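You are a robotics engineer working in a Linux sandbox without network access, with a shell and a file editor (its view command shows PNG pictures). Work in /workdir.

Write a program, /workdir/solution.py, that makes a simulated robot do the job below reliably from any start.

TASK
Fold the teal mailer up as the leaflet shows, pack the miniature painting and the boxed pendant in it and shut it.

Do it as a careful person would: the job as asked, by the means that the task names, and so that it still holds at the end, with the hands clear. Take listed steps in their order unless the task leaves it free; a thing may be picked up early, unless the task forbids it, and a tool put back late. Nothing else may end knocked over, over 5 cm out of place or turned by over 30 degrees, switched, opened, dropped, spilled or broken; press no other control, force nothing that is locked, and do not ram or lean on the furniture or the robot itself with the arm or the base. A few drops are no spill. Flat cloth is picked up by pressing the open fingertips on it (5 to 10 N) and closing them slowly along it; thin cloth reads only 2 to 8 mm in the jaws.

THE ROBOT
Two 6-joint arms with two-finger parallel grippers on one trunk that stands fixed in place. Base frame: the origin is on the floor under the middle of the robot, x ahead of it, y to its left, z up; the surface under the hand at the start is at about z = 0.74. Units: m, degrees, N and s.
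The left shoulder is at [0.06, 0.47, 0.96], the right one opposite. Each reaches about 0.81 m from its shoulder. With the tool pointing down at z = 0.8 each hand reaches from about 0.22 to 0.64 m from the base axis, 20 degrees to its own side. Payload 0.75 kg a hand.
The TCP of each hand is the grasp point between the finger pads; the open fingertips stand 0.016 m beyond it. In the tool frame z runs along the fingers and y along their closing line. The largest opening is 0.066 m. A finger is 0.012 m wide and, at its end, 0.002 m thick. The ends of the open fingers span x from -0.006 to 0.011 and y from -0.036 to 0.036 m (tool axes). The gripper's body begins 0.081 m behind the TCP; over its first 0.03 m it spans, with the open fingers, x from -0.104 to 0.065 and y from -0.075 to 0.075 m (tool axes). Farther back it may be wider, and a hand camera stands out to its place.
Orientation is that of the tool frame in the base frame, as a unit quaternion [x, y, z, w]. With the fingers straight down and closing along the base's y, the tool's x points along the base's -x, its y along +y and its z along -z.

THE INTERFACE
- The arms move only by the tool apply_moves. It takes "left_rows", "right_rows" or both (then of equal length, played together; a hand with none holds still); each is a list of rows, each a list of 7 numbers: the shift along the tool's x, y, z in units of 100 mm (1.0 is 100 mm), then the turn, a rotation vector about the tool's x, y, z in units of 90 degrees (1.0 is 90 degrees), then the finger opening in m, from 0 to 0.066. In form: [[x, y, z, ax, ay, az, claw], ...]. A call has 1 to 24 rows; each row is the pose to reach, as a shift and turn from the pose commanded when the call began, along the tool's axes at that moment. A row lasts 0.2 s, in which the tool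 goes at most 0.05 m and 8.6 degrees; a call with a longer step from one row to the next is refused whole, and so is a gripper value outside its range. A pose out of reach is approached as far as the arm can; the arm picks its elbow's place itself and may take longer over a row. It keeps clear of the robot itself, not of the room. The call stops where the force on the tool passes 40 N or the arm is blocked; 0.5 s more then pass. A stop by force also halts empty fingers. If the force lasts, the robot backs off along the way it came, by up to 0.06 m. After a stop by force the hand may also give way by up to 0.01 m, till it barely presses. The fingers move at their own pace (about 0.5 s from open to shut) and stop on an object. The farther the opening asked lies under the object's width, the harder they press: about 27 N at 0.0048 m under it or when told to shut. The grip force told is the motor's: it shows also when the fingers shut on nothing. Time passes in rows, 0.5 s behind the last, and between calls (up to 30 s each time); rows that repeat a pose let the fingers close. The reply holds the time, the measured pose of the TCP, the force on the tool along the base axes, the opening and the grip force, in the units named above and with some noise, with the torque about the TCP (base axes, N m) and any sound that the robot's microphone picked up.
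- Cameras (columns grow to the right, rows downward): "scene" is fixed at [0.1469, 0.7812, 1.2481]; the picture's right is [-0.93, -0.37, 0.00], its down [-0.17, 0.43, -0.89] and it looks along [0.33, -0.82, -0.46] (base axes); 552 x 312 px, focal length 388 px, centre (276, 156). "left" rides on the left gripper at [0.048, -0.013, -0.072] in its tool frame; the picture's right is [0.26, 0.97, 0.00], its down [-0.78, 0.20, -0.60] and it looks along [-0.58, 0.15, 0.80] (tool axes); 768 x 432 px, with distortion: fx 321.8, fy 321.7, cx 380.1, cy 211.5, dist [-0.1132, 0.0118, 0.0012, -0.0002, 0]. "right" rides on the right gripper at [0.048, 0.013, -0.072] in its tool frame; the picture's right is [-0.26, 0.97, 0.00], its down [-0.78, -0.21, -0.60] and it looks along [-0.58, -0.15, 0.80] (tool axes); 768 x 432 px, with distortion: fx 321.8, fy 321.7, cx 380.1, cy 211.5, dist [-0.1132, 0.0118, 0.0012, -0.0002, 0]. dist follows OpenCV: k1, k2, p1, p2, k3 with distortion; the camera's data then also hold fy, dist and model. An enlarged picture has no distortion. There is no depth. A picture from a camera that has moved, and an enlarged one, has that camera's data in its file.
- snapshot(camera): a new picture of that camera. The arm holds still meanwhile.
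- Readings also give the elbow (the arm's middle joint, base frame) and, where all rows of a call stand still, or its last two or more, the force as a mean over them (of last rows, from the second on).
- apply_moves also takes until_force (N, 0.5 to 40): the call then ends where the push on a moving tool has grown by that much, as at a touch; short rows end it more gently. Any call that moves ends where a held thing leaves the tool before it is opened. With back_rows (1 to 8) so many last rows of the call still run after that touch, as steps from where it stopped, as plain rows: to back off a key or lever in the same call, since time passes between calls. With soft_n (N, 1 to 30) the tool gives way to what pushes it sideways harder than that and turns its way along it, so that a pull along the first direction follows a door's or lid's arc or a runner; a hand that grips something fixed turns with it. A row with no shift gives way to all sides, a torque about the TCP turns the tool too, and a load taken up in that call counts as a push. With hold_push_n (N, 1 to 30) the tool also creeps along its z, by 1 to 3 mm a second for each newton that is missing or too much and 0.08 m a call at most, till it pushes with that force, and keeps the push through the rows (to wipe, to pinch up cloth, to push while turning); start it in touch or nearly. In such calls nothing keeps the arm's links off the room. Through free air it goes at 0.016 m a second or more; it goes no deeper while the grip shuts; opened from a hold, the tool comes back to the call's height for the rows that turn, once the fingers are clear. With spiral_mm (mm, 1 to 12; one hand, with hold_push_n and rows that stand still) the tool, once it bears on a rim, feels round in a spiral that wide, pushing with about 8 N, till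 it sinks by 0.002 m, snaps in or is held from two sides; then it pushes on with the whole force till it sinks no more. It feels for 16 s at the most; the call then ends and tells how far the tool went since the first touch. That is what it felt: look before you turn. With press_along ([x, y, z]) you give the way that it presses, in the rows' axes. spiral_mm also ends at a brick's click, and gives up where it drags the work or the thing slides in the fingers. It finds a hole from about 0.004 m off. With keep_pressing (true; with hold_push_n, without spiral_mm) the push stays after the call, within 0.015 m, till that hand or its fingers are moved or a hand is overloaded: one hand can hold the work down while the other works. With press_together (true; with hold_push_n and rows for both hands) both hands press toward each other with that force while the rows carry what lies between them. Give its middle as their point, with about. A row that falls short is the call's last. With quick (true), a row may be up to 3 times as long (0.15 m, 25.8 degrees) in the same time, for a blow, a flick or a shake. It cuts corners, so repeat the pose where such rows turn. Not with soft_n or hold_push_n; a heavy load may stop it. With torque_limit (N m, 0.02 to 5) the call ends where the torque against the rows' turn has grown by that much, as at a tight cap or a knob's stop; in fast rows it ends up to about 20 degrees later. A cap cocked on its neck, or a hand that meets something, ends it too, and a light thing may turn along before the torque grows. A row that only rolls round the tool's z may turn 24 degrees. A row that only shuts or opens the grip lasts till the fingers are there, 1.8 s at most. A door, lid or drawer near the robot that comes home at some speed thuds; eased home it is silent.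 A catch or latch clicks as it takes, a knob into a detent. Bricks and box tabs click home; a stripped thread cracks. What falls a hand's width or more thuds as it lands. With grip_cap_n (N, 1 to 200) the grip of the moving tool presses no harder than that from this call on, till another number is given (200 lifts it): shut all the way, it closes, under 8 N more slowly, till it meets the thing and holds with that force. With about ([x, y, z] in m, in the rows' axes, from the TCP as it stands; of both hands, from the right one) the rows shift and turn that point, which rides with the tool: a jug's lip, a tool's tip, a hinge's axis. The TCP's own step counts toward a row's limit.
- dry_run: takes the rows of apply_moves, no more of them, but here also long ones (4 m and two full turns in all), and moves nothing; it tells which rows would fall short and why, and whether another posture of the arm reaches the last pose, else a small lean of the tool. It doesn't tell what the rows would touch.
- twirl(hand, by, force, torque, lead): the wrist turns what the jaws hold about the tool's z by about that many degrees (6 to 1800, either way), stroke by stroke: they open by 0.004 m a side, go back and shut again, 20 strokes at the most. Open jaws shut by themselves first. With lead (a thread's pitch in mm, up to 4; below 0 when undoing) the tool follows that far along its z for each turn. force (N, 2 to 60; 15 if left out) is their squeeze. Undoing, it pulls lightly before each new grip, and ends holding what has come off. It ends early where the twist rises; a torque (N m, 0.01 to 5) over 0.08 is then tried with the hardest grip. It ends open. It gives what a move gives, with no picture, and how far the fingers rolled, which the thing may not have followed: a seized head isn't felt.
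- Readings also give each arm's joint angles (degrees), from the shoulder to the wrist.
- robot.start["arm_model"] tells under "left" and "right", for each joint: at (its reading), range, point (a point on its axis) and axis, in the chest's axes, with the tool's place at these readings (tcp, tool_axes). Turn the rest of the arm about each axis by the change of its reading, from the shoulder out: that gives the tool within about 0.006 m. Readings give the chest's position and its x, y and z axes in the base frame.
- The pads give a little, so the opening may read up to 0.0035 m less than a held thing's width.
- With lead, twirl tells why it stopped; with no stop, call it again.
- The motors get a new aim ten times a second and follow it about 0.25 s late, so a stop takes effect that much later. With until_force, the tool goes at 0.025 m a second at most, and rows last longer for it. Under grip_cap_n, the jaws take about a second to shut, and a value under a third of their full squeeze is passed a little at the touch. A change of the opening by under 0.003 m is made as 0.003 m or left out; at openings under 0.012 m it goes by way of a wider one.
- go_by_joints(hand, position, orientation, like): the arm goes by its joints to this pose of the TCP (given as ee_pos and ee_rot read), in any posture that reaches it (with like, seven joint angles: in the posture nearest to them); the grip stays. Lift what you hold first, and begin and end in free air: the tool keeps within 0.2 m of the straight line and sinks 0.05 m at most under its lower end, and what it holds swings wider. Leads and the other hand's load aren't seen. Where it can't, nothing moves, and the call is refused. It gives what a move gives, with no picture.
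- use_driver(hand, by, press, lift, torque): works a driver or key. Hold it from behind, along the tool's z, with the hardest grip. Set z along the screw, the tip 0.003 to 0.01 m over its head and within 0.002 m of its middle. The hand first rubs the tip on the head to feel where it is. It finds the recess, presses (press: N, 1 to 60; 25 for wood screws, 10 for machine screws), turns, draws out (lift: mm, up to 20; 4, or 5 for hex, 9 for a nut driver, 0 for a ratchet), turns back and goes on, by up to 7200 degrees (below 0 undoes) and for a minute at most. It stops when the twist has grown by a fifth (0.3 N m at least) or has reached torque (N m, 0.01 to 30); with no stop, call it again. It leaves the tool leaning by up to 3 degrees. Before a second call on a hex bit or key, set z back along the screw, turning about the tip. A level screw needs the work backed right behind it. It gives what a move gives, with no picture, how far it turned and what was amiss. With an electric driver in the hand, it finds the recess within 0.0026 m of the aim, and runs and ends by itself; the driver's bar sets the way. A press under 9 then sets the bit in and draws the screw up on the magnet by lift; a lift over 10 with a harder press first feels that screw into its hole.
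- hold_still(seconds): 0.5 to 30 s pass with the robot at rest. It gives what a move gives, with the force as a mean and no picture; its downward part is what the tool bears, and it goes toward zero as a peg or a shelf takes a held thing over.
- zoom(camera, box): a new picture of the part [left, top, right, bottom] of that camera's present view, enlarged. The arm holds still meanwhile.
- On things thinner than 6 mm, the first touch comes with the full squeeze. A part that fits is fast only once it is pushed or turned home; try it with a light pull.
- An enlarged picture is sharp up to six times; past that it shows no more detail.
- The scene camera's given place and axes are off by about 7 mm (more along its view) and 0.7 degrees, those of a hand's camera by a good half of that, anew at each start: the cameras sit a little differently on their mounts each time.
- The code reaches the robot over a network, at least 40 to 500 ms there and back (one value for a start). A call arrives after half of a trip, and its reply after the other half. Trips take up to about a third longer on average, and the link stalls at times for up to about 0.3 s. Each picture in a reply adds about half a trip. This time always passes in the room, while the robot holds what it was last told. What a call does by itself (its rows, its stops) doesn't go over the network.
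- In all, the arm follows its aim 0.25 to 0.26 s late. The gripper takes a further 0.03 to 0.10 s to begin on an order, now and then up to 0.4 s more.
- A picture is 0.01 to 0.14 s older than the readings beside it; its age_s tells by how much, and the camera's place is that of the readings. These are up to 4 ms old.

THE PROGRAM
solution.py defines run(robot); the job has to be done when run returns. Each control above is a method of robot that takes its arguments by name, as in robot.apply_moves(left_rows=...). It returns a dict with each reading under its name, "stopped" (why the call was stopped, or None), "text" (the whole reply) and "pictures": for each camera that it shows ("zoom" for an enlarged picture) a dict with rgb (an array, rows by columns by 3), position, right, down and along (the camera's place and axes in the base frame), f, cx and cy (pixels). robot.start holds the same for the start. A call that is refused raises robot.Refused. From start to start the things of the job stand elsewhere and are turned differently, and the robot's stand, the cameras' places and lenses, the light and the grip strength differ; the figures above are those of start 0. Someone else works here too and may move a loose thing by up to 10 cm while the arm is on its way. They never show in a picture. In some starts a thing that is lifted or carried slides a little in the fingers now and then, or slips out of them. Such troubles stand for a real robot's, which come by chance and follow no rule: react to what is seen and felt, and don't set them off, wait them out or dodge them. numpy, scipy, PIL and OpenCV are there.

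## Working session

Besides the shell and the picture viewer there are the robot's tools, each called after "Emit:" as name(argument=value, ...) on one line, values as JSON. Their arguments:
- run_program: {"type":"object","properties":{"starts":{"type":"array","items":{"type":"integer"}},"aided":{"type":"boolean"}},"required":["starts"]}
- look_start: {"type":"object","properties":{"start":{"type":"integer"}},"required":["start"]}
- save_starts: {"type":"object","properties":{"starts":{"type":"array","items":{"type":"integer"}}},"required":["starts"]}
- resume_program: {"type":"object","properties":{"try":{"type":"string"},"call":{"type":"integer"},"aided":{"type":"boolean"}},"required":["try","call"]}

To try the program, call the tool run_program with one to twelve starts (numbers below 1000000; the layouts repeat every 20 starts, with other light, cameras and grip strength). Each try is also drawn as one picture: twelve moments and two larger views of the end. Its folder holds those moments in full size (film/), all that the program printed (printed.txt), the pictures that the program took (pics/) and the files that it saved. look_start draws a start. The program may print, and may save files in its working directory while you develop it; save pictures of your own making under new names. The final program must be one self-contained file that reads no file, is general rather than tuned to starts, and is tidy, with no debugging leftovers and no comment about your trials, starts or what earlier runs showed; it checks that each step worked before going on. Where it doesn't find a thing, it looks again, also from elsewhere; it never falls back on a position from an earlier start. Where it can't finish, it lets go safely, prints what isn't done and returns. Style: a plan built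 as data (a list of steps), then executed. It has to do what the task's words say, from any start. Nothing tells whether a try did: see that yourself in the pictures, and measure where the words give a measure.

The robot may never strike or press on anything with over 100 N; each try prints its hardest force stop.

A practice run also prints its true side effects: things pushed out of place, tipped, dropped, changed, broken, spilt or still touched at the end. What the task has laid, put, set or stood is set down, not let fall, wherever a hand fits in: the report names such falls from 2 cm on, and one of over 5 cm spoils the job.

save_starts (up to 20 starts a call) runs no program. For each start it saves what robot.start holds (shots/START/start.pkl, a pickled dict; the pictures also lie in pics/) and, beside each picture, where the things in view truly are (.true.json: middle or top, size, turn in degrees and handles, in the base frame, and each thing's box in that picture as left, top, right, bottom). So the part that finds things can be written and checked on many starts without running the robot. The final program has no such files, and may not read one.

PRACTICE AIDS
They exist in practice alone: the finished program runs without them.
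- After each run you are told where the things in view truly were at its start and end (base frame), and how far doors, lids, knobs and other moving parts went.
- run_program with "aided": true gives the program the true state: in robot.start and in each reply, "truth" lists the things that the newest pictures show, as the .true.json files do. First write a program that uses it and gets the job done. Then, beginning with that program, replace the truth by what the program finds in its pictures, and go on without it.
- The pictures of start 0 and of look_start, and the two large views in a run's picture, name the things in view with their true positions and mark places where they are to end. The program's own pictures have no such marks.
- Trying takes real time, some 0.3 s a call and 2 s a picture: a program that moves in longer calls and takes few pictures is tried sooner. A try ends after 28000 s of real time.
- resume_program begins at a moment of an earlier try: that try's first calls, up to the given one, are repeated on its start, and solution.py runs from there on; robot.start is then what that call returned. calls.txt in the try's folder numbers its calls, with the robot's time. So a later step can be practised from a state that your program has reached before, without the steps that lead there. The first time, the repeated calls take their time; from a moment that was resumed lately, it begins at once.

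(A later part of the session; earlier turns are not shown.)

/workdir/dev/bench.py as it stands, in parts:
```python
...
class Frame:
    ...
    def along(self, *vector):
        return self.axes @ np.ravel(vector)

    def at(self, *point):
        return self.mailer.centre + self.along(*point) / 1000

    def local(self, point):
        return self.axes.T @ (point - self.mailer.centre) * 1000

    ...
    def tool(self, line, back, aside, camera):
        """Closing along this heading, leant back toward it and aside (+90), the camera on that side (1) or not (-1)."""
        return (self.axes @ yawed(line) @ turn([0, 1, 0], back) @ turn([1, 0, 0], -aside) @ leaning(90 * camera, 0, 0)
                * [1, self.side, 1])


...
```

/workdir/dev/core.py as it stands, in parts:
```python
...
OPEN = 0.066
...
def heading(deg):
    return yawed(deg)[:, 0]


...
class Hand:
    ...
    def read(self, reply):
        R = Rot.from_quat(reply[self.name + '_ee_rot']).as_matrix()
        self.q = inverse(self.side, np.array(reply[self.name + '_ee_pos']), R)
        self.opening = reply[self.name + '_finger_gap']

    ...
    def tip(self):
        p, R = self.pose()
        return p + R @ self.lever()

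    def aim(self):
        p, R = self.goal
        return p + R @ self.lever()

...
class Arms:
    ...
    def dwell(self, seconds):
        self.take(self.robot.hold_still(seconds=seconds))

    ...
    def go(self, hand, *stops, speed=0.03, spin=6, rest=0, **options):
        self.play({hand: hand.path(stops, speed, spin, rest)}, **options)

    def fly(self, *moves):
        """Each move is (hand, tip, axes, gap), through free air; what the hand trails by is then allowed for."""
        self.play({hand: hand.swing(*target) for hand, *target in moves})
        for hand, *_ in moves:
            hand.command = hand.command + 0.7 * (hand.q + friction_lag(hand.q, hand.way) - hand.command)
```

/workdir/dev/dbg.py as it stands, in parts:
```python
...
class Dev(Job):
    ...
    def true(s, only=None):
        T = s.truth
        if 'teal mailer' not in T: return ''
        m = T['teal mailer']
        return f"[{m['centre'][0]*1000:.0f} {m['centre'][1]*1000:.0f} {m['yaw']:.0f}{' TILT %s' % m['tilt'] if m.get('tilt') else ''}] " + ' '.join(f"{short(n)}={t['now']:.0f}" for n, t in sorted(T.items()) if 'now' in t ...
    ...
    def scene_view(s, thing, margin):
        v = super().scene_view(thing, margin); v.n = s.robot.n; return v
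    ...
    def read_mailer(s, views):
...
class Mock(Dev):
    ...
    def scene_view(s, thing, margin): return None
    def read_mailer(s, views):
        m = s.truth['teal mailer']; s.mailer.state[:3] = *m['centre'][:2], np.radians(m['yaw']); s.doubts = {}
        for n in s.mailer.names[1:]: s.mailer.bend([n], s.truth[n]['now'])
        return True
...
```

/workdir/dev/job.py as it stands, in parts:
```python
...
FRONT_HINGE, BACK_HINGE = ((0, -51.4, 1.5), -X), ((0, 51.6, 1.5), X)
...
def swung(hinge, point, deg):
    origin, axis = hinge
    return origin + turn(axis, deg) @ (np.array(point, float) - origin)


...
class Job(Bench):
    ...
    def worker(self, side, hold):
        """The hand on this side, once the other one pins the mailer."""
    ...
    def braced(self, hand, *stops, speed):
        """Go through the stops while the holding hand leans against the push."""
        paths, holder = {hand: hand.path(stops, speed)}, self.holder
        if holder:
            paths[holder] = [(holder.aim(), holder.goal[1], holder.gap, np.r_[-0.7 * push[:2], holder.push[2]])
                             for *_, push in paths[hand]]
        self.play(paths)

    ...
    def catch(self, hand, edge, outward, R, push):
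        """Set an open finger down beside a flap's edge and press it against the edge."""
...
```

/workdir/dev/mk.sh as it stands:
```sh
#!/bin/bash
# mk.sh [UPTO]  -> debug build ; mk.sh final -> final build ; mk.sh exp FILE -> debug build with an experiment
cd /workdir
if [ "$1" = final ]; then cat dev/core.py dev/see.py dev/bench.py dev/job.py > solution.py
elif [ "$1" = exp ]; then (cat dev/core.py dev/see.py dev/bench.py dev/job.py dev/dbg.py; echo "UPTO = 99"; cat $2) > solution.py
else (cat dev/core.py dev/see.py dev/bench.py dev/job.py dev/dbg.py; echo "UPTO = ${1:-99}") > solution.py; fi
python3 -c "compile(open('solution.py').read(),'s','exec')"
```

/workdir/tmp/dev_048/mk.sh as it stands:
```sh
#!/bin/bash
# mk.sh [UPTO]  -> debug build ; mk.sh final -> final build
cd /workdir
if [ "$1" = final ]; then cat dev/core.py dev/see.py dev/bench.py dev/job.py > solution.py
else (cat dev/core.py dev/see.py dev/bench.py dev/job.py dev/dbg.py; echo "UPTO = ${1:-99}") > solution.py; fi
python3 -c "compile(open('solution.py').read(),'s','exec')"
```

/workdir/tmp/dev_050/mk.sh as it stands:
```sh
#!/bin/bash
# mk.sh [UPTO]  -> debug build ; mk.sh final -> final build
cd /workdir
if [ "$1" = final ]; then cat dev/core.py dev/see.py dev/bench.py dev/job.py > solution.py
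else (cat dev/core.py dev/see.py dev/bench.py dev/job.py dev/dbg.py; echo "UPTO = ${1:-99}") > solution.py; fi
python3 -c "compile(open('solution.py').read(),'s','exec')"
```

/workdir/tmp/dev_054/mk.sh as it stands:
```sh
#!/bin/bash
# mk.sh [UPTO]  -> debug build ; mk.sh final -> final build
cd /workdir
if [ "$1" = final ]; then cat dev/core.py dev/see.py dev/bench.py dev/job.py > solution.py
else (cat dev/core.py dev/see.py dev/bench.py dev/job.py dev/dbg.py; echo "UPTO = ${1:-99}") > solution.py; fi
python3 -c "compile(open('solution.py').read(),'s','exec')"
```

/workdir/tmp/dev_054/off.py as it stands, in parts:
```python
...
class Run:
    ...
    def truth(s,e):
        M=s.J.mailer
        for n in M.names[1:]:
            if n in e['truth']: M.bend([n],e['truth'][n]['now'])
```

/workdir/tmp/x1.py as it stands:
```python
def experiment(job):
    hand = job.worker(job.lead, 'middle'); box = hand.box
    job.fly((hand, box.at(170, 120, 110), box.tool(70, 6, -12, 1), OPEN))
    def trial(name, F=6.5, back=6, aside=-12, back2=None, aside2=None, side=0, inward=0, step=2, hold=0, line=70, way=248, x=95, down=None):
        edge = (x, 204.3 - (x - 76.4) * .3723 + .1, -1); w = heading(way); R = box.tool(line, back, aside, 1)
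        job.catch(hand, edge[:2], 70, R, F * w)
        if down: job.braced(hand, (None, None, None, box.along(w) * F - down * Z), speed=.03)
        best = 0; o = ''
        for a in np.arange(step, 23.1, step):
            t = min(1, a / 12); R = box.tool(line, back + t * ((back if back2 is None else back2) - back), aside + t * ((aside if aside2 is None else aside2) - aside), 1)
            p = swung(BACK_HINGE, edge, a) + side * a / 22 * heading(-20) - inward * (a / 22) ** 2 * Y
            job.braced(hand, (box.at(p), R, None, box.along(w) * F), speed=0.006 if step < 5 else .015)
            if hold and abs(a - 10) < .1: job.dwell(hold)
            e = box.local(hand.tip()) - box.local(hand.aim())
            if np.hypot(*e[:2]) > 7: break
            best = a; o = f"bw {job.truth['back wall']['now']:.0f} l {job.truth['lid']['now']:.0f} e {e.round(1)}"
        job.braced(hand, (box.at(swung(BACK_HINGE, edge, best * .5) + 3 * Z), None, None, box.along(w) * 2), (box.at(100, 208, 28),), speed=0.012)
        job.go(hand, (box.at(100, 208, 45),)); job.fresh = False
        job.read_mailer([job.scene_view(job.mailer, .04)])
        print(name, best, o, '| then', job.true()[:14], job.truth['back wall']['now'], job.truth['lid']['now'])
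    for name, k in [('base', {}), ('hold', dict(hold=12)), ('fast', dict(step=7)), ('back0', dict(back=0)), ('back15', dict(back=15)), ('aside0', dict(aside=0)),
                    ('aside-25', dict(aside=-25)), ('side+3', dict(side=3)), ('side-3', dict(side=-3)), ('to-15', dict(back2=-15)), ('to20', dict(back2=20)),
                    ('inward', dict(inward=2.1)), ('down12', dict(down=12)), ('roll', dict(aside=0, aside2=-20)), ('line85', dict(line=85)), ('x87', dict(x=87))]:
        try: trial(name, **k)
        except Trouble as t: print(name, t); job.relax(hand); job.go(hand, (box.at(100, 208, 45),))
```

Emit:
resume_program(try="054_start22", call=202, aided=true)

```text
start 22: the program ran to its end; ended at 498 s after 45 calls; force stops 0; side effects: mailer is still touched; picture: runs/059_start22/film.png
truly, at the start (base frame, m): teal mailer middle [0.333, 0.111, 0.741], turned -152.0 degrees; miniature painting middle [0.349, 0.415, 0.748], turned -75.0 degrees; teal mailer inside top [0.335, 0.108, 0.743], turned -152.0 degrees; boxed pendant middle [0.291, -0.186, 0.749], turned -80.0 degrees; teal mailer right back ear middle [0.276, -0.009, 0.741], turned to 0.0 degrees (shut 90.0, open 0.0); teal mailer left front ear middle [0.391, 0.232, 0.741], turned to -0.0 degrees (shut 90.0, open 0.0); teal mailer right lid wing middle [0.322, -0.077, 0.741], turned to 0.0 degrees (shut 90.0, open 0.0); teal mailer right outer wall middle [0.229, 0.056, 0.741], turned to -0.0 degrees (shut 90.0, open 0.0); teal mailer back wall middle [0.372, 0.04, 0.741], turned to -0.0 degrees (shut 90.0, open 0.0); teal mailer right wall top middle [0.2, 0.041, 0.741], turned to -0.0 degrees (shut 90.0, open 0.0); teal mailer right inner wall middle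 [0.172, 0.026, 0.741], turned to -0.0 degrees (shut 90.0, open 0.0); teal mailer lid middle [0.409, -0.03, 0.741], turned to -0.0 degrees (shut 90.0, open 0.0); teal mailer front wall middle [0.296, 0.183, 0.741], turned to 0.0 degrees (shut 90.0, open 0.0); teal mailer left outer wall middle [0.438, 0.167, 0.741], turned to -0.0 degrees (shut 90.0, open 0.0); teal mailer left wall top middle [0.467, 0.182, 0.741], turned to -0.0 degrees (shut 90.0, open 0.0); teal mailer right front ear middle [0.201, 0.131, 0.741], turned to -0.0 degrees (shut 90.0, open 0.0)
truly, at the end (base frame, m): teal mailer middle [0.342, 0.044, 0.741], turned -68.0 degrees; miniature painting middle [0.434, 0.404, 0.748], turned -78.0 degrees; teal mailer inside top [0.346, 0.045, 0.743], turned -68.0 degrees; boxed pendant middle [0.443, -0.259, 0.749], turned -90.0 degrees; teal mailer front wall middle [0.292, 0.023, 0.771], turned to 85.2 degrees (shut 90.0, open 0.0); teal mailer back wall middle [0.417, 0.074, 0.742], turned to 0.9 degrees (shut 90.0, open 0.0); teal mailer left lid wing middle [0.454, 0.195, 0.742], turned to -0.4 degrees (shut 90.0, open 0.0); teal mailer left back ear middle [0.375, 0.173, 0.742], turned to 0.2 degrees (shut 90.0, open 0.0); teal mailer right front ear middle [0.329, -0.077, 0.769], turned to -8.4 degrees (shut 90.0, open 0.0); teal mailer lid middle [0.491, 0.104, 0.742], turned to -1.4 degrees (shut 90.0, open 0.0); teal mailer right outer wall middle [0.386, -0.066, 0.742], turned to 0.0 degrees (shut 90.0, open 0.0); teal mailer left front ear middle [0.249, 0.122, 0.769], turned to -8.4 degrees (shut 90.0, open 0.0); teal mailer left outer wall middle [0.298, 0.153, 0.742], turned to 0.0 degrees (shut 90.0, open 0.0); teal mailer right back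 ear middle [0.456, -0.026, 0.742], turned to 0.1 degrees (shut 90.0, open 0.0); teal mailer right wall top middle [0.399, -0.096, 0.742], turned to 0.9 degrees (shut 90.0, open 0.0); teal mailer left wall top middle [0.285, 0.184, 0.742], turned to 0.6 degrees (shut 90.0, open 0.0)
truly, parts that move: teal mailer right back ear turns from 90 (shut) to 0 (open) degrees: 0 at the start, 0 to 0.1 on the way, 0.1 at the end; teal mailer left front ear turns from 90 (shut) to 0 (open) degrees: -0 at the start, -8.5 to -0 on the way, -8.4 at the end; teal mailer right lid wing turns from 90 (shut) to 0 (open) degrees: 0 at the start, 0 to 0.3 on the way, 0.3 at the end; teal mailer right outer wall turns from 90 (shut) to 0 (open) degrees: -0 at the start, -0 to -0 on the way, 0 at the end; teal mailer back wall turns from 90 (shut) to 0 (open) degrees: -0 at the start, -0 to 14.7 on the way, 0.9 at the end; teal mailer right wall top turns from 90 (shut) to 0 (open) degrees: -0 at the start, -0 to 0.9 on the way, 0.9 at the end; teal mailer right inner wall turns from 90 (shut) to 0 (open) degrees: -0 at the start, -0 to -0 on the way, -0 at the end; teal mailer lid turns from 90 (shut) to 0 (open) degrees: -0 at the start, -1.4 to 14 on the way, -1.4 at the end
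2 1.9 1.0 1.2 [ 0.3 -0.7  3.4] | 4 3.0 2.5 2.1 [ 0.6 -1.1  3.4] | 6 4.1 3.6 2.9 [ 0.7 -1.1  3.2] | 8 4.9 4.8 3.5 [ 0.7 -1.   2.2] | 10 6.2 5.9 4.4 [ 0.6 -1.3  2.4] | 12 7.2 6.9 5.0 [ 0.8 -1.4  1.3] | 14 8.4 7.9 5.8 [ 0.8 -1.5  1.2] | 16 9.8 9.1 6.7 [ 0.7 -1.6  1.5] | 18 11.0 10.6 7.4 [ 0.6 -1.9  1.9] | 20 11.9 11.8 8.1 [ 0.9 -2.   0.8] | 22 13.2 12.5 9.0 [ 0.7 -2.   0.7] | 24 14.7 13.7 9.9 [ 0.6 -2.3  1.4] | 26 0.9 -1.4 -0.4 [-18.3 -34.2  -0.3] |
```

View /workdir/runs/059_start22/contact.png

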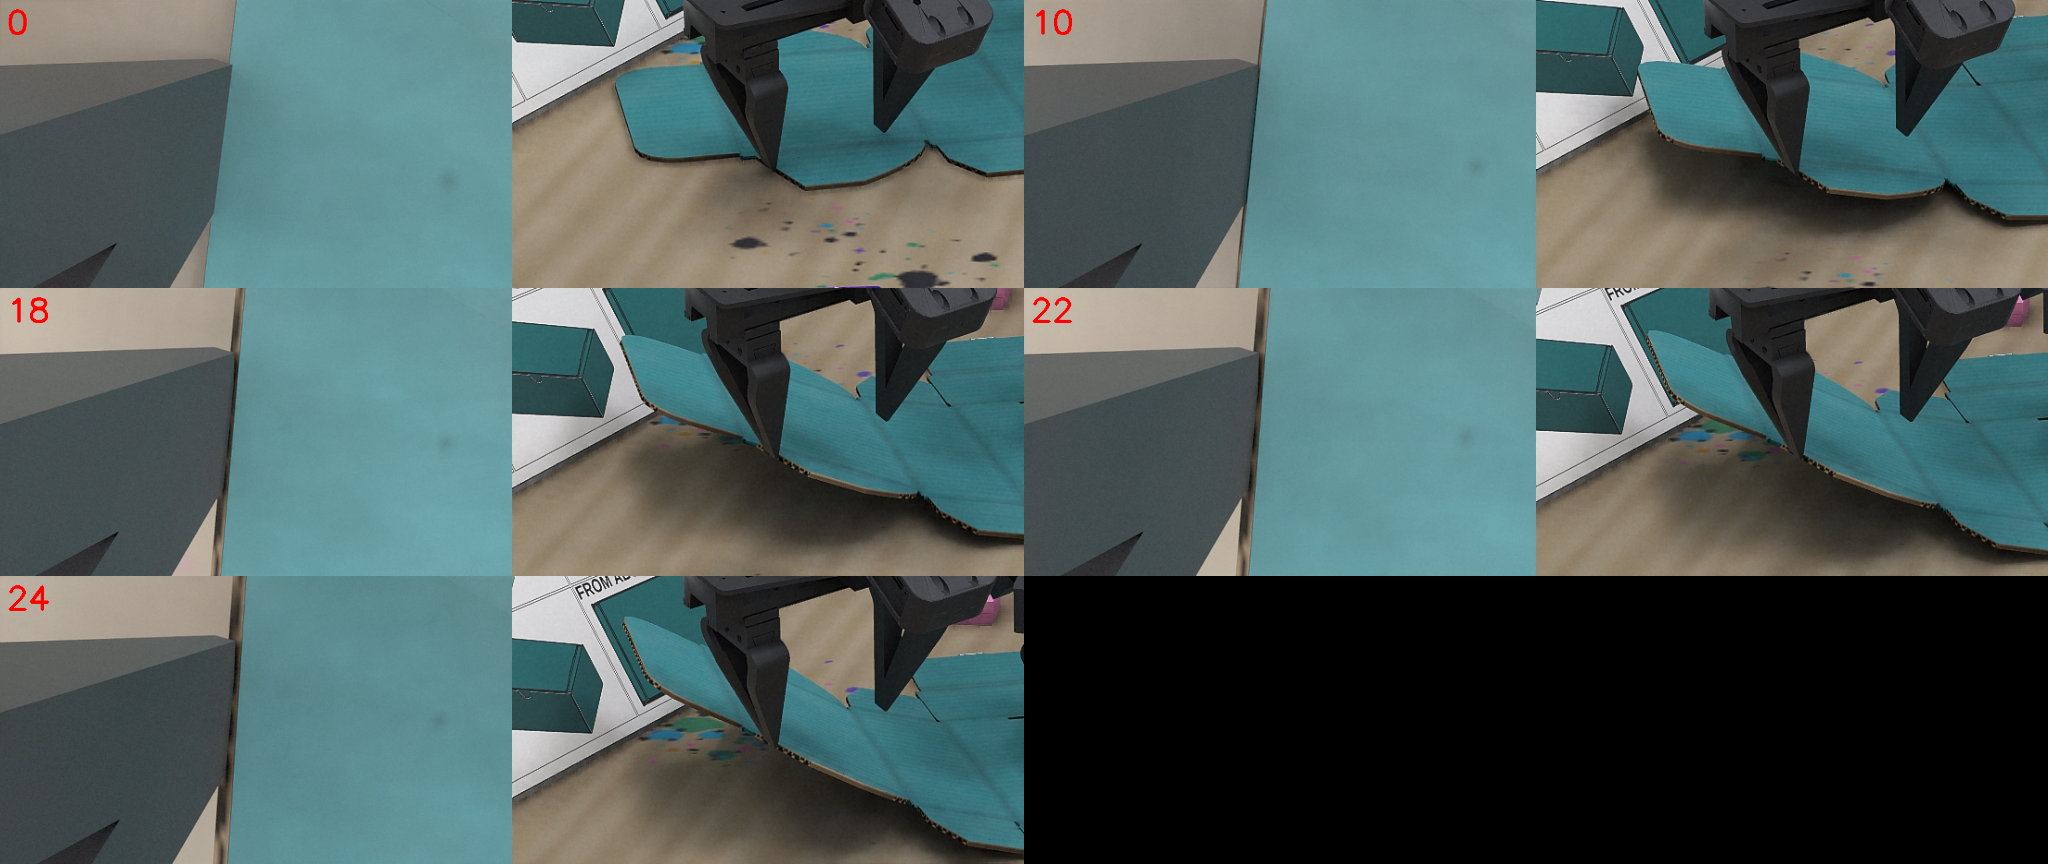

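```bash
cd /workdir && python3 - <<'E'
s=open('tmp/x1.py').read()
s=s.replace("F=6.5, back","F=4.2, back").replace("np.arange(step, 23.1, step)","np.arange(4, 26.1, step)")
s=s.replace("if np.hypot(*e[:2]) > 7: break","if job.truth['back wall']['now'] < a * .25: o += f' -> {e.round()}'; break")
s=s.replace("""job.fresh = False
        job.read_mailer([job.scene_view(job.mailer, .04)])""","""job.fresh = False
        job.read_mailer([job.scene_view(job.mailer, .04)])""")
s=s.replace("step=2, hold","step=2, hold").replace("print(name, best, o, '| then', job.true()[:14], job.truth['back wall']['now'], job.truth['lid']['now'])","print(name, best, o, '|', job.truth['teal mailer']['yaw'], job.truth['back wall']['now'], job.truth['lid']['now'])")
i=s.index("    for name, k in"); j=s.index("        try: trial")
s=s[:i]+"""    for name, k in [('base', {}), ('side+4', dict(side=4)), ('side-4', dict(side=-4)), ('way262', dict(way=262)), ('way234', dict(way=234)), ('aside0', dict(aside=0)),
                    ('aside-25', dict(aside=-25)), ('aside+8', dict(aside=8)), ('back15', dict(back=15)), ('to20', dict(back2=20)), ('to-3', dict(back2=-3)), ('x86', dict(x=86)), ('x108', dict(x=108)),
                    ('line60', dict(line=60)), ('line78', dict(line=78)), ('roll', dict(aside=0, aside2=-20)), ('base', {}), ('F6.5', dict(F=6.5))]:
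"""+s[j:]
open('tmp/x3.py','w').write(s)
E
dev/mk.sh exp tmp/x3.py
```

```text
(no output)
```

Emit:
resume_program(try="054_start22", call=202, aided=true)

```text
start 22: the program ran to its end; ended at 865 s after 333 calls; force stops 0; side effects: mailer is still touched; picture: runs/060_start22/film.png
truly, at the start (base frame, m): teal mailer middle [0.333, 0.111, 0.741], turned -152.0 degrees; miniature painting middle [0.349, 0.415, 0.748], turned -75.0 degrees; teal mailer inside top [0.335, 0.108, 0.743], turned -152.0 degrees; boxed pendant middle [0.291, -0.186, 0.749], turned -80.0 degrees; teal mailer right back ear middle [0.276, -0.009, 0.741], turned to 0.0 degrees (shut 90.0, open 0.0); teal mailer left front ear middle [0.391, 0.232, 0.741], turned to -0.0 degrees (shut 90.0, open 0.0); teal mailer right lid wing middle [0.322, -0.077, 0.741], turned to 0.0 degrees (shut 90.0, open 0.0); teal mailer right outer wall middle [0.229, 0.056, 0.741], turned to -0.0 degrees (shut 90.0, open 0.0); teal mailer back wall middle [0.372, 0.04, 0.741], turned to -0.0 degrees (shut 90.0, open 0.0); teal mailer right wall top middle [0.2, 0.041, 0.741], turned to -0.0 degrees (shut 90.0, open 0.0); teal mailer right inner wall middle [0.172, 0.026, 0.741], turned to -0.0 degrees (shut 90.0, open 0.0); teal mailer lid middle [0.409, -0.03, 0.741], turned to -0.0 degrees (shut 90.0, open 0.0); teal mailer front wall middle [0.296, 0.183, 0.741], turned to 0.0 degrees (shut 90.0, open 0.0); teal mailer left outer wall middle [0.438, 0.167, 0.741], turned to -0.0 degrees (shut 90.0, open 0.0); teal mailer left wall top middle [0.467, 0.182, 0.741], turned to -0.0 degrees (shut 90.0, open 0.0); teal mailer right front ear middle [0.201, 0.131, 0.741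], turned to -0.0 degrees (shut 90.0, open 0.0)
truly, at the end (base frame, m): teal mailer middle [0.343, 0.045, 0.741], turned -68.0 degrees; miniature painting middle [0.434, 0.404, 0.748], turned -78.0 degrees; teal mailer inside top [0.347, 0.047, 0.743], turned -68.0 degrees; boxed pendant middle [0.443, -0.259, 0.749], turned -90.0 degrees; teal mailer front wall middle [0.293, 0.025, 0.771], turned to 84.9 degrees (shut 90.0, open 0.0); teal mailer left lid wing middle [0.454, 0.196, 0.757], turned to 1.3 degrees (shut 90.0, open 0.0); teal mailer back wall middle [0.418, 0.076, 0.745], turned to 7.6 degrees (shut 90.0, open 0.0); teal mailer lid middle [0.491, 0.105, 0.756], turned to 0.3 degrees (shut 90.0, open 0.0); teal mailer tuck flap middle [0.56, 0.133, 0.767], turned to 1.0 degrees (shut 90.0, open 0.0); teal mailer right front ear middle [0.331, -0.076, 0.769], turned to -8.0 degrees (shut 90.0, open 0.0); teal mailer left back ear middle [0.376, 0.174, 0.745], turned to 0.1 degrees (shut 90.0, open 0.0); teal mailer right outer wall middle [0.388, -0.064, 0.742], turned to 0.1 degrees (shut 90.0, open 0.0); teal mailer left front ear middle [0.25, 0.123, 0.769], turned to -8.0 degrees (shut 90.0, open 0.0); teal mailer left outer wall middle [0.299, 0.154, 0.742], turned to 0.1 degrees (shut 90.0, open 0.0); teal mailer right back ear middle [0.457, -0.025, 0.745], turned to 0.0 degrees (shut 90.0, open 0.0); teal mailer right wall top middle [0.4, -0.095, 0.742], turned to 0.6 degrees (shut 90.0, open 0.0)
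truly, parts that move: teal mailer right back ear turns from 90 (shut) to 0 (open) degrees: 0 at the start, 0 to 0.1 on the way, 0 at the end; teal mailer left front ear turns from 90 (shut) to 0 (open) degrees: -0 at the start, -8.5 to -0 on the way, -8 at the end; teal mailer right lid wing turns from 90 (shut) to 0 (open) degrees: 0 at the start, 0 to 0.3 on the way, 0.3 at the end; teal mailer right outer wall turns from 90 (shut) to 0 (open) degrees: -0 at the start, -0 to 0.1 on the way, 0.1 at the end; teal mailer back wall turns from 90 (shut) to 0 (open) degrees: -0 at the start, -0 to 25.8 on the way, 7.6 at the end; teal mailer right wall top turns from 90 (shut) to 0 (open) degrees: -0 at the start, -0 to 0.9 on the way, 0.6 at the end; teal mailer right inner wall turns from 90 (shut) to 0 (open) degrees: -0 at the start, -0 to -0 on the way, -0 at the end; teal mailer lid turns from 90 (shut) to 0 (open) degrees: -0 at the start, -3.1 to 10.8 on the way, 0.3 at the end
base 20.0 bw 13 l 10 e [ 0.9 -1.   0.1] -> [ -8. -15.  -0.] | -68.0 0.8 -1.2
side+4 18.0 bw 12 l 9 e [-1.9  0.3  1.2] -> [-10. -15.  -1.] | -68.0 0.4 -0.7
side-4 14.0 bw 8 l 6 e [ 0.9  0.2 -0.9] -> [-10. -15.  -0.] | -68.0 0.2 -0.4
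way262 16.0 bw 10 l 7 e [ 1.7 -0.6 -0.7] -> [-2. -5. -1.] | -68.0 0.1 0.7
way234 20.0 bw 14 l 10 e [-0.1 -0.1  0.1] -> [-11. -15.   1.] | -68.0 0.0 0.6
aside0 26.0 bw 18 l 11 e [ 1.  -1.8 -1.3] | -68.0 1.9 -0.8
aside-25 26.0 bw 19 l 10 e [ 0.1 -0.1 -1.2] | -68.0 3.5 -0.4
aside+8 26.0 bw 21 l 10 e [ 2.4  0.6 -2.4] | -68.0 5.4 0.0
back15 26.0 bw 26 l 10 e [-0.5 -4.8 -0.8] | -68.0 8.4 0.5
to20 20.0 bw 5 l -2 e [ -7.8 -14.3  -1.6] -> [ -7. -14.  -2.] | -68.0 5.2 -2.2
to-3 26.0 bw 22 l 8 e [2.2 2.7 0.3] | -68.0 8.0 0.4
x86 20.0 bw 5 l -2 e [ -8.6 -15.4  -0.7] -> [ -9. -16.  -2.] | -68.0 5.0 -2.2
x108 26.0 bw 22 l 7 e [ 2.4  0.2 -0.7] | -68.0 7.9 0.4
line60 18.0 bw 5 l -2 e [ -7.3 -13.5  -0.3] -> [ -7. -14.  -0.] | -68.0 4.8 -2.2
line78 26.0 bw 22 l 8 e [ 0.7 -1.2 -0.1] | -68.0 7.3 0.2
roll 18.0 bw 5 l -2 e [ -7.1 -11.8  -2.1] -> [ -7. -12.  -2.] | -68.0 4.8 -2.2
base 26.0 bw 22 l 8 e [-0.3 -1.5 -1.7] | -68.0 7.6 0.3
F6.5 26.0 bw 23 l 8 e [ 0.4 -3.3 -1.3] | -68.0 7.6 0.3
```

```bash
cd /workdir && cat > tmp/x4.py <<'E'
def experiment(job):
    hand = job.worker(job.lead, 'middle'); box = hand.box
    job.fly((hand, box.at(170, 120, 110), box.tool(70, 6, -12, 1), OPEN))
    def trial(F, aside, back=6, x=95, way=248):
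        edge = (x, 204.3 - (x - 76.4) * .3723 + .1, -1); w = heading(way); R = box.tool(70, back, aside, 1); o = ''
        job.catch(hand, edge[:2], 70, R, F * w)
        for a in (8, 16, 22, 28, 33):
            job.braced(hand, (box.at(swung(BACK_HINGE, edge, a) - min(2.8, 2.1 * (a / 22) ** 2) * Y), None, None, box.along(w) * min(F, np.interp(a, [24, 33], [9, 5]))), speed=0.006)
            e = box.local(hand.tip()) - box.local(hand.aim()); o += f" | {job.truth['back wall']['now']:.0f}/{job.truth['lid']['now']:.0f} {e.round()}"
            if np.hypot(*e[:2]) > 8: break
        else: job.dwell(2)
        job.braced(hand, (box.at(swung(BACK_HINGE, edge, 16)), None, None, box.along(w) * 3), (box.at(100, 208, 28),), speed=0.008)
        job.go(hand, (box.at(100, 208, 45),)); job.read_mailer([job.scene_view(job.mailer, .04)])
        print(F, aside, back, x, way, o, '=>', job.truth['back wall']['now'], job.truth['lid']['now']); return job.truth['back wall']['now'] > 1.8
    for k in CASES:
        if trial(*k): break
CASES = [(9, -12), (7, -12), (5.5, -12), (9, 0), (7, 0), (5.5, 0)]
E
dev/mk.sh exp tmp/x4.py
```

```text
(no output)
```

Emit:
resume_program(try="054_start22", call=202, aided=true)

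```text
start 22: the program ran to its end; ended at 489 s after 29 calls; force stops 0; side effects: mailer is still touched; picture: runs/061_start22/film.png
truly, at the start (base frame, m): teal mailer middle [0.333, 0.111, 0.741], turned -152.0 degrees; miniature painting middle [0.349, 0.415, 0.748], turned -75.0 degrees; teal mailer inside top [0.335, 0.108, 0.743], turned -152.0 degrees; boxed pendant middle [0.291, -0.186, 0.749], turned -80.0 degrees; teal mailer right back ear middle [0.276, -0.009, 0.741], turned to 0.0 degrees (shut 90.0, open 0.0); teal mailer left front ear middle [0.391, 0.232, 0.741], turned to -0.0 degrees (shut 90.0, open 0.0); teal mailer right lid wing middle [0.322, -0.077, 0.741], turned to 0.0 degrees (shut 90.0, open 0.0); teal mailer right outer wall middle [0.229, 0.056, 0.741], turned to -0.0 degrees (shut 90.0, open 0.0); teal mailer back wall middle [0.372, 0.04, 0.741], turned to -0.0 degrees (shut 90.0, open 0.0); teal mailer right wall top middle [0.2, 0.041, 0.741], turned to -0.0 degrees (shut 90.0, open 0.0); teal mailer right inner wall middle [0.172, 0.026, 0.741], turned to -0.0 degrees (shut 90.0, open 0.0); teal mailer lid middle [0.409, -0.03, 0.741], turned to -0.0 degrees (shut 90.0, open 0.0); teal mailer front wall middle [0.296, 0.183, 0.741], turned to 0.0 degrees (shut 90.0, open 0.0); teal mailer left outer wall middle [0.438, 0.167, 0.741], turned to -0.0 degrees (shut 90.0, open 0.0); teal mailer left wall top middle [0.467, 0.182, 0.741], turned to -0.0 degrees (shut 90.0, open 0.0); teal mailer right front ear middle [0.201, 0.131, 0.741], turned to -0.0 degrees (shut 90.0, open 0.0)
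truly, at the end (base frame, m): teal mailer middle [0.342, 0.044, 0.741], turned -68.0 degrees; miniature painting middle [0.434, 0.404, 0.748], turned -78.0 degrees; teal mailer inside top [0.346, 0.045, 0.743], turned -68.0 degrees; boxed pendant middle [0.443, -0.259, 0.749], turned -90.0 degrees; teal mailer front wall middle [0.292, 0.024, 0.771], turned to 85.2 degrees (shut 90.0, open 0.0); teal mailer left lid wing middle [0.454, 0.195, 0.745], turned to -0.2 degrees (shut 90.0, open 0.0); teal mailer back wall middle [0.417, 0.074, 0.743], turned to 2.5 degrees (shut 90.0, open 0.0); teal mailer lid middle [0.491, 0.104, 0.745], turned to -1.5 degrees (shut 90.0, open 0.0); teal mailer right front ear middle [0.33, -0.077, 0.769], turned to -8.4 degrees (shut 90.0, open 0.0); teal mailer right outer wall middle [0.387, -0.066, 0.742], turned to 0.0 degrees (shut 90.0, open 0.0); teal mailer left back ear middle [0.376, 0.173, 0.743], turned to 0.2 degrees (shut 90.0, open 0.0); teal mailer left front ear middle [0.249, 0.122, 0.769], turned to -8.4 degrees (shut 90.0, open 0.0); teal mailer left outer wall middle [0.298, 0.153, 0.742], turned to 0.0 degrees (shut 90.0, open 0.0); teal mailer tuck flap middle [0.561, 0.133, 0.746], turned to 0.3 degrees (shut 90.0, open 0.0); teal mailer right back ear middle [0.456, -0.026, 0.743], turned to 0.1 degrees (shut 90.0, open 0.0); teal mailer right wall top middle [0.399, -0.096, 0.742], turned to 0.9 degrees (shut 90.0, open 0.0)
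truly, parts that move: teal mailer right back ear turns from 90 (shut) to 0 (open) degrees: 0 at the start, 0 to 0.1 on the way, 0.1 at the end; teal mailer left front ear turns from 90 (shut) to 0 (open) degrees: -0 at the start, -8.5 to -0 on the way, -8.4 at the end; teal mailer right lid wing turns from 90 (shut) to 0 (open) degrees: 0 at the start, 0 to 0.3 on the way, 0.3 at the end; teal mailer right outer wall turns from 90 (shut) to 0 (open) degrees: -0 at the start, -0 to -0 on the way, 0 at the end; teal mailer back wall turns from 90 (shut) to 0 (open) degrees: -0 at the start, -0 to 19 on the way, 2.5 at the end; teal mailer right wall top turns from 90 (shut) to 0 (open) degrees: -0 at the start, -0 to 0.9 on the way, 0.9 at the end; teal mailer right inner wall turns from 90 (shut) to 0 (open) degrees: -0 at the start, -0 to -0 on the way, -0 at the end; teal mailer lid turns from 90 (shut) to 0 (open) degrees: -0 at the start, -1.5 to 14.8 on the way, -1.5 at the end
9 -12 6 95 248  | 5/5 [-0. -1.  3.] | 10/10 [-0. -1.  4.] | 14/14 [-0. -1.  4.] | 19/15 [-0. -0.  3.] | 2/-2 [ -9. -19.   1.] => 2.5 -1.5
```

```bash
cd /workdir && sed -i 's/min(F, np.interp(a, \[24, 33\], \[9, 5\]))/F/; s/^CASES.*/CASES = [(7.5, -5), (7.5, -12), (6, 0)]/' tmp/x4.py && dev/mk.sh exp tmp/x4.py
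```

```text
(no output)
```

Emit:
resume_program(try="054_start22", call=202, aided=true)

```text
start 22: the program ran to its end; ended at 506 s after 40 calls; force stops 0; side effects: mailer is still touched; picture: runs/062_start22/film.png
truly, at the start (base frame, m): teal mailer middle [0.333, 0.111, 0.741], turned -152.0 degrees; miniature painting middle [0.349, 0.415, 0.748], turned -75.0 degrees; teal mailer inside top [0.335, 0.108, 0.743], turned -152.0 degrees; boxed pendant middle [0.291, -0.186, 0.749], turned -80.0 degrees; teal mailer right back ear middle [0.276, -0.009, 0.741], turned to 0.0 degrees (shut 90.0, open 0.0); teal mailer left front ear middle [0.391, 0.232, 0.741], turned to -0.0 degrees (shut 90.0, open 0.0); teal mailer right lid wing middle [0.322, -0.077, 0.741], turned to 0.0 degrees (shut 90.0, open 0.0); teal mailer right outer wall middle [0.229, 0.056, 0.741], turned to -0.0 degrees (shut 90.0, open 0.0); teal mailer back wall middle [0.372, 0.04, 0.741], turned to -0.0 degrees (shut 90.0, open 0.0); teal mailer right wall top middle [0.2, 0.041, 0.741], turned to -0.0 degrees (shut 90.0, open 0.0); teal mailer right inner wall middle [0.172, 0.026, 0.741], turned to -0.0 degrees (shut 90.0, open 0.0); teal mailer lid middle [0.409, -0.03, 0.741], turned to -0.0 degrees (shut 90.0, open 0.0); teal mailer front wall middle [0.296, 0.183, 0.741], turned to 0.0 degrees (shut 90.0, open 0.0); teal mailer left outer wall middle [0.438, 0.167, 0.741], turned to -0.0 degrees (shut 90.0, open 0.0); teal mailer left wall top middle [0.467, 0.182, 0.741], turned to -0.0 degrees (shut 90.0, open 0.0); teal mailer right front ear middle [0.201, 0.131, 0.741], turned to -0.0 degrees (shut 90.0, open 0.0)
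truly, at the end (base frame, m): teal mailer middle [0.342, 0.043, 0.741], turned -68.0 degrees; miniature painting middle [0.434, 0.404, 0.748], turned -78.0 degrees; teal mailer inside top [0.345, 0.044, 0.743], turned -68.0 degrees; boxed pendant middle [0.443, -0.259, 0.749], turned -90.0 degrees; teal mailer front wall middle [0.292, 0.022, 0.771], turned to 85.3 degrees (shut 90.0, open 0.0); teal mailer left lid wing middle [0.453, 0.194, 0.746], turned to -0.3 degrees (shut 90.0, open 0.0); teal mailer back wall middle [0.417, 0.073, 0.743], turned to 3.4 degrees (shut 90.0, open 0.0); teal mailer lid middle [0.49, 0.103, 0.746], turned to -1.6 degrees (shut 90.0, open 0.0); teal mailer right front ear middle [0.329, -0.078, 0.769], turned to -8.4 degrees (shut 90.0, open 0.0); teal mailer right outer wall middle [0.386, -0.067, 0.742], turned to 0.0 degrees (shut 90.0, open 0.0); teal mailer left back ear middle [0.375, 0.172, 0.743], turned to 0.2 degrees (shut 90.0, open 0.0); teal mailer left front ear middle [0.248, 0.12, 0.769], turned to -8.4 degrees (shut 90.0, open 0.0); teal mailer left outer wall middle [0.297, 0.152, 0.742], turned to 0.0 degrees (shut 90.0, open 0.0); teal mailer tuck flap middle [0.56, 0.131, 0.749], turned to 0.3 degrees (shut 90.0, open 0.0); teal mailer right back ear middle [0.456, -0.027, 0.743], turned to 0.1 degrees (shut 90.0, open 0.0); teal mailer right wall top middle [0.398, -0.097, 0.742], turned to 0.8 degrees (shut 90.0, open 0.0)
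truly, parts that move: teal mailer right back ear turns from 90 (shut) to 0 (open) degrees: 0 at the start, 0 to 0.1 on the way, 0.1 at the end; teal mailer left front ear turns from 90 (shut) to 0 (open) degrees: -0 at the start, -8.5 to -0 on the way, -8.4 at the end; teal mailer right lid wing turns from 90 (shut) to 0 (open) degrees: 0 at the start, 0 to 0.3 on the way, 0.3 at the end; teal mailer right outer wall turns from 90 (shut) to 0 (open) degrees: -0 at the start, -0 to -0 on the way, 0 at the end; teal mailer back wall turns from 90 (shut) to 0 (open) degrees: -0 at the start, -0 to 18.9 on the way, 3.4 at the end; teal mailer right wall top turns from 90 (shut) to 0 (open) degrees: -0 at the start, -0 to 0.9 on the way, 0.8 at the end; teal mailer right inner wall turns from 90 (shut) to 0 (open) degrees: -0 at the start, -0 to -0 on the way, -0 at the end; teal mailer lid turns from 90 (shut) to 0 (open) degrees: -0 at the start, -1.6 to 13.6 on the way, -1.6 at the end
7.5 -5 6 95 248  | 5/5 [ 1. -1.  2.] | 10/9 [ 1. -1.  2.] | 14/13 [ 1. -1.  2.] | 1/-1 [-16. -29.   0.] => 0.7 -0.8
7.5 -12 6 95 248  | 6/3 [ 1. -1.  2.] | 11/7 [1. 0. 1.] | 15/11 [1. 1. 1.] | 19/14 [1. 1. 1.] | 3/-2 [ -9. -17.   1.] => 3.4 -1.6
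```

```bash
cd /workdir && cat > tmp/x5.py <<'E'
def experiment(job):
    hand = job.worker(job.lead, 'middle'); box = hand.box
    job.fly((hand, box.at(170, 120, 110), box.tool(70, 6, -12, 1), OPEN))
    def trial(F, aside, angles, back=6, x=95, way=248):
        edge = (x, 204.3 - (x - 76.4) * .3723 + .1, -1); w = heading(way); R = box.tool(70, back, aside, 1); o = ''
        def at(a): return box.at(swung(BACK_HINGE, edge, a) - min(2.8, 2.1 * (a / 22) ** 2) * Y)
        job.catch(hand, edge[:2], 70, R, F * w)
        for a in angles:
            job.braced(hand, (at(a), None, None, box.along(w) * F), speed=0.006)
            e = box.local(hand.tip()) - box.local(hand.aim()); o += f" | {job.truth['back wall']['now']:.0f}/{job.truth['lid']['now']:.0f} {e.round()}"
            if np.hypot(*e[:2]) > 8: break
        else: job.dwell(3)
        job.braced(hand, (at(14), None, None, box.along(w) * 6), (at(5), None, None, box.along(w) * 3), speed=0.006)
        job.braced(hand, (at(2.5), None, None, box.along(w) * 2), (box.at(98, 205, 6),), speed=0.002)
        job.go(hand, (box.at(100, 208, 45),)); job.read_mailer([job.scene_view(job.mailer, .04)])
        print(F, aside, o, '=>', job.truth['back wall']['now'], job.truth['lid']['now'], job.truth['left lid wing']['now'])
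    for k in CASES: trial(*k)
CASES = [(7.5, -12, (8, 16, 22)), (7, -12, (8, 16, 22, 28, 33))]
E
dev/mk.sh exp tmp/x5.py
```

```text
(no output)
```

Emit:
resume_program(try="054_start22", call=202, aided=true)

```text
start 22: the program ran to its end; ended at 514 s after 42 calls; force stops 0; side effects: mailer is still touched; picture: runs/063_start22/film.png
truly, at the start (base frame, m): teal mailer middle [0.333, 0.111, 0.741], turned -152.0 degrees; miniature painting middle [0.349, 0.415, 0.748], turned -75.0 degrees; teal mailer inside top [0.335, 0.108, 0.743], turned -152.0 degrees; boxed pendant middle [0.291, -0.186, 0.749], turned -80.0 degrees; teal mailer right back ear middle [0.276, -0.009, 0.741], turned to 0.0 degrees (shut 90.0, open 0.0); teal mailer left front ear middle [0.391, 0.232, 0.741], turned to -0.0 degrees (shut 90.0, open 0.0); teal mailer right lid wing middle [0.322, -0.077, 0.741], turned to 0.0 degrees (shut 90.0, open 0.0); teal mailer right outer wall middle [0.229, 0.056, 0.741], turned to -0.0 degrees (shut 90.0, open 0.0); teal mailer back wall middle [0.372, 0.04, 0.741], turned to -0.0 degrees (shut 90.0, open 0.0); teal mailer right wall top middle [0.2, 0.041, 0.741], turned to -0.0 degrees (shut 90.0, open 0.0); teal mailer right inner wall middle [0.172, 0.026, 0.741], turned to -0.0 degrees (shut 90.0, open 0.0); teal mailer lid middle [0.409, -0.03, 0.741], turned to -0.0 degrees (shut 90.0, open 0.0); teal mailer front wall middle [0.296, 0.183, 0.741], turned to 0.0 degrees (shut 90.0, open 0.0); teal mailer left outer wall middle [0.438, 0.167, 0.741], turned to -0.0 degrees (shut 90.0, open 0.0); teal mailer left wall top middle [0.467, 0.182, 0.741], turned to -0.0 degrees (shut 90.0, open 0.0);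 teal mailer right front ear middle [0.201, 0.131, 0.741], turned to -0.0 degrees (shut 90.0, open 0.0)
truly, at the end (base frame, m): teal mailer middle [0.342, 0.044, 0.741], turned -68.0 degrees; miniature painting middle [0.434, 0.404, 0.748], turned -78.0 degrees; teal mailer inside top [0.346, 0.046, 0.743], turned -68.0 degrees; boxed pendant middle [0.443, -0.259, 0.749], turned -90.0 degrees; teal mailer front wall middle [0.292, 0.024, 0.771], turned to 85.2 degrees (shut 90.0, open 0.0); teal mailer left lid wing middle [0.454, 0.196, 0.744], turned to -0.2 degrees (shut 90.0, open 0.0); teal mailer back wall middle [0.418, 0.075, 0.743], turned to 2.1 degrees (shut 90.0, open 0.0); teal mailer lid middle [0.491, 0.104, 0.744], turned to -1.5 degrees (shut 90.0, open 0.0); teal mailer right front ear middle [0.33, -0.077, 0.769], turned to -8.4 degrees (shut 90.0, open 0.0); teal mailer right outer wall middle [0.387, -0.065, 0.742], turned to 0.0 degrees (shut 90.0, open 0.0); teal mailer left back ear middle [0.376, 0.174, 0.743], turned to 0.2 degrees (shut 90.0, open 0.0); teal mailer left front ear middle [0.249, 0.122, 0.769], turned to -8.4 degrees (shut 90.0, open 0.0); teal mailer left outer wall middle [0.298, 0.154, 0.742], turned to 0.0 degrees (shut 90.0, open 0.0); teal mailer tuck flap middle [0.561, 0.133, 0.745], turned to 0.3 degrees (shut 90.0, open 0.0); teal mailer right back ear middle [0.456, -0.026, 0.743], turned to 0.1 degrees (shut 90.0, open 0.0); teal mailer right wall top middle [0.399, -0.096, 0.742], turned to 0.8 degrees (shut 90.0, open 0.0)
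truly, parts that move: teal mailer right back ear turns from 90 (shut) to 0 (open) degrees: 0 at the start, 0 to 0.1 on the way, 0.1 at the end; teal mailer left front ear turns from 90 (shut) to 0 (open) degrees: -0 at the start, -8.5 to -0 on the way, -8.4 at the end; teal mailer right lid wing turns from 90 (shut) to 0 (open) degrees: 0 at the start, 0 to 0.3 on the way, 0.3 at the end; teal mailer right outer wall turns from 90 (shut) to 0 (open) degrees: -0 at the start, -0 to -0 on the way, 0 at the end; teal mailer back wall turns from 90 (shut) to 0 (open) degrees: -0 at the start, -0 to 19.3 on the way, 2.1 at the end; teal mailer right wall top turns from 90 (shut) to 0 (open) degrees: -0 at the start, -0 to 0.9 on the way, 0.8 at the end; teal mailer right inner wall turns from 90 (shut) to 0 (open) degrees: -0 at the start, -0 to -0 on the way, -0 at the end; teal mailer lid turns from 90 (shut) to 0 (open) degrees: -0 at the start, -1.5 to 13.6 on the way, -1.5 at the end
7.5 -12  | 5/4 [ 0. -1.  3.] | 10/9 [ 0. -1.  3.] | 14/13 [-0. -1.  3.] => 0.0 0.2 1.3
7 -12  | 5/4 [ 2. -1.  1.] | 10/9 [ 2. -0.  0.] | 14/12 [2. 1. 0.] | 19/13 [2. 1. 1.] | 2/-2 [-13. -24.  -0.] => 2.1 -1.5 -0.2
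```

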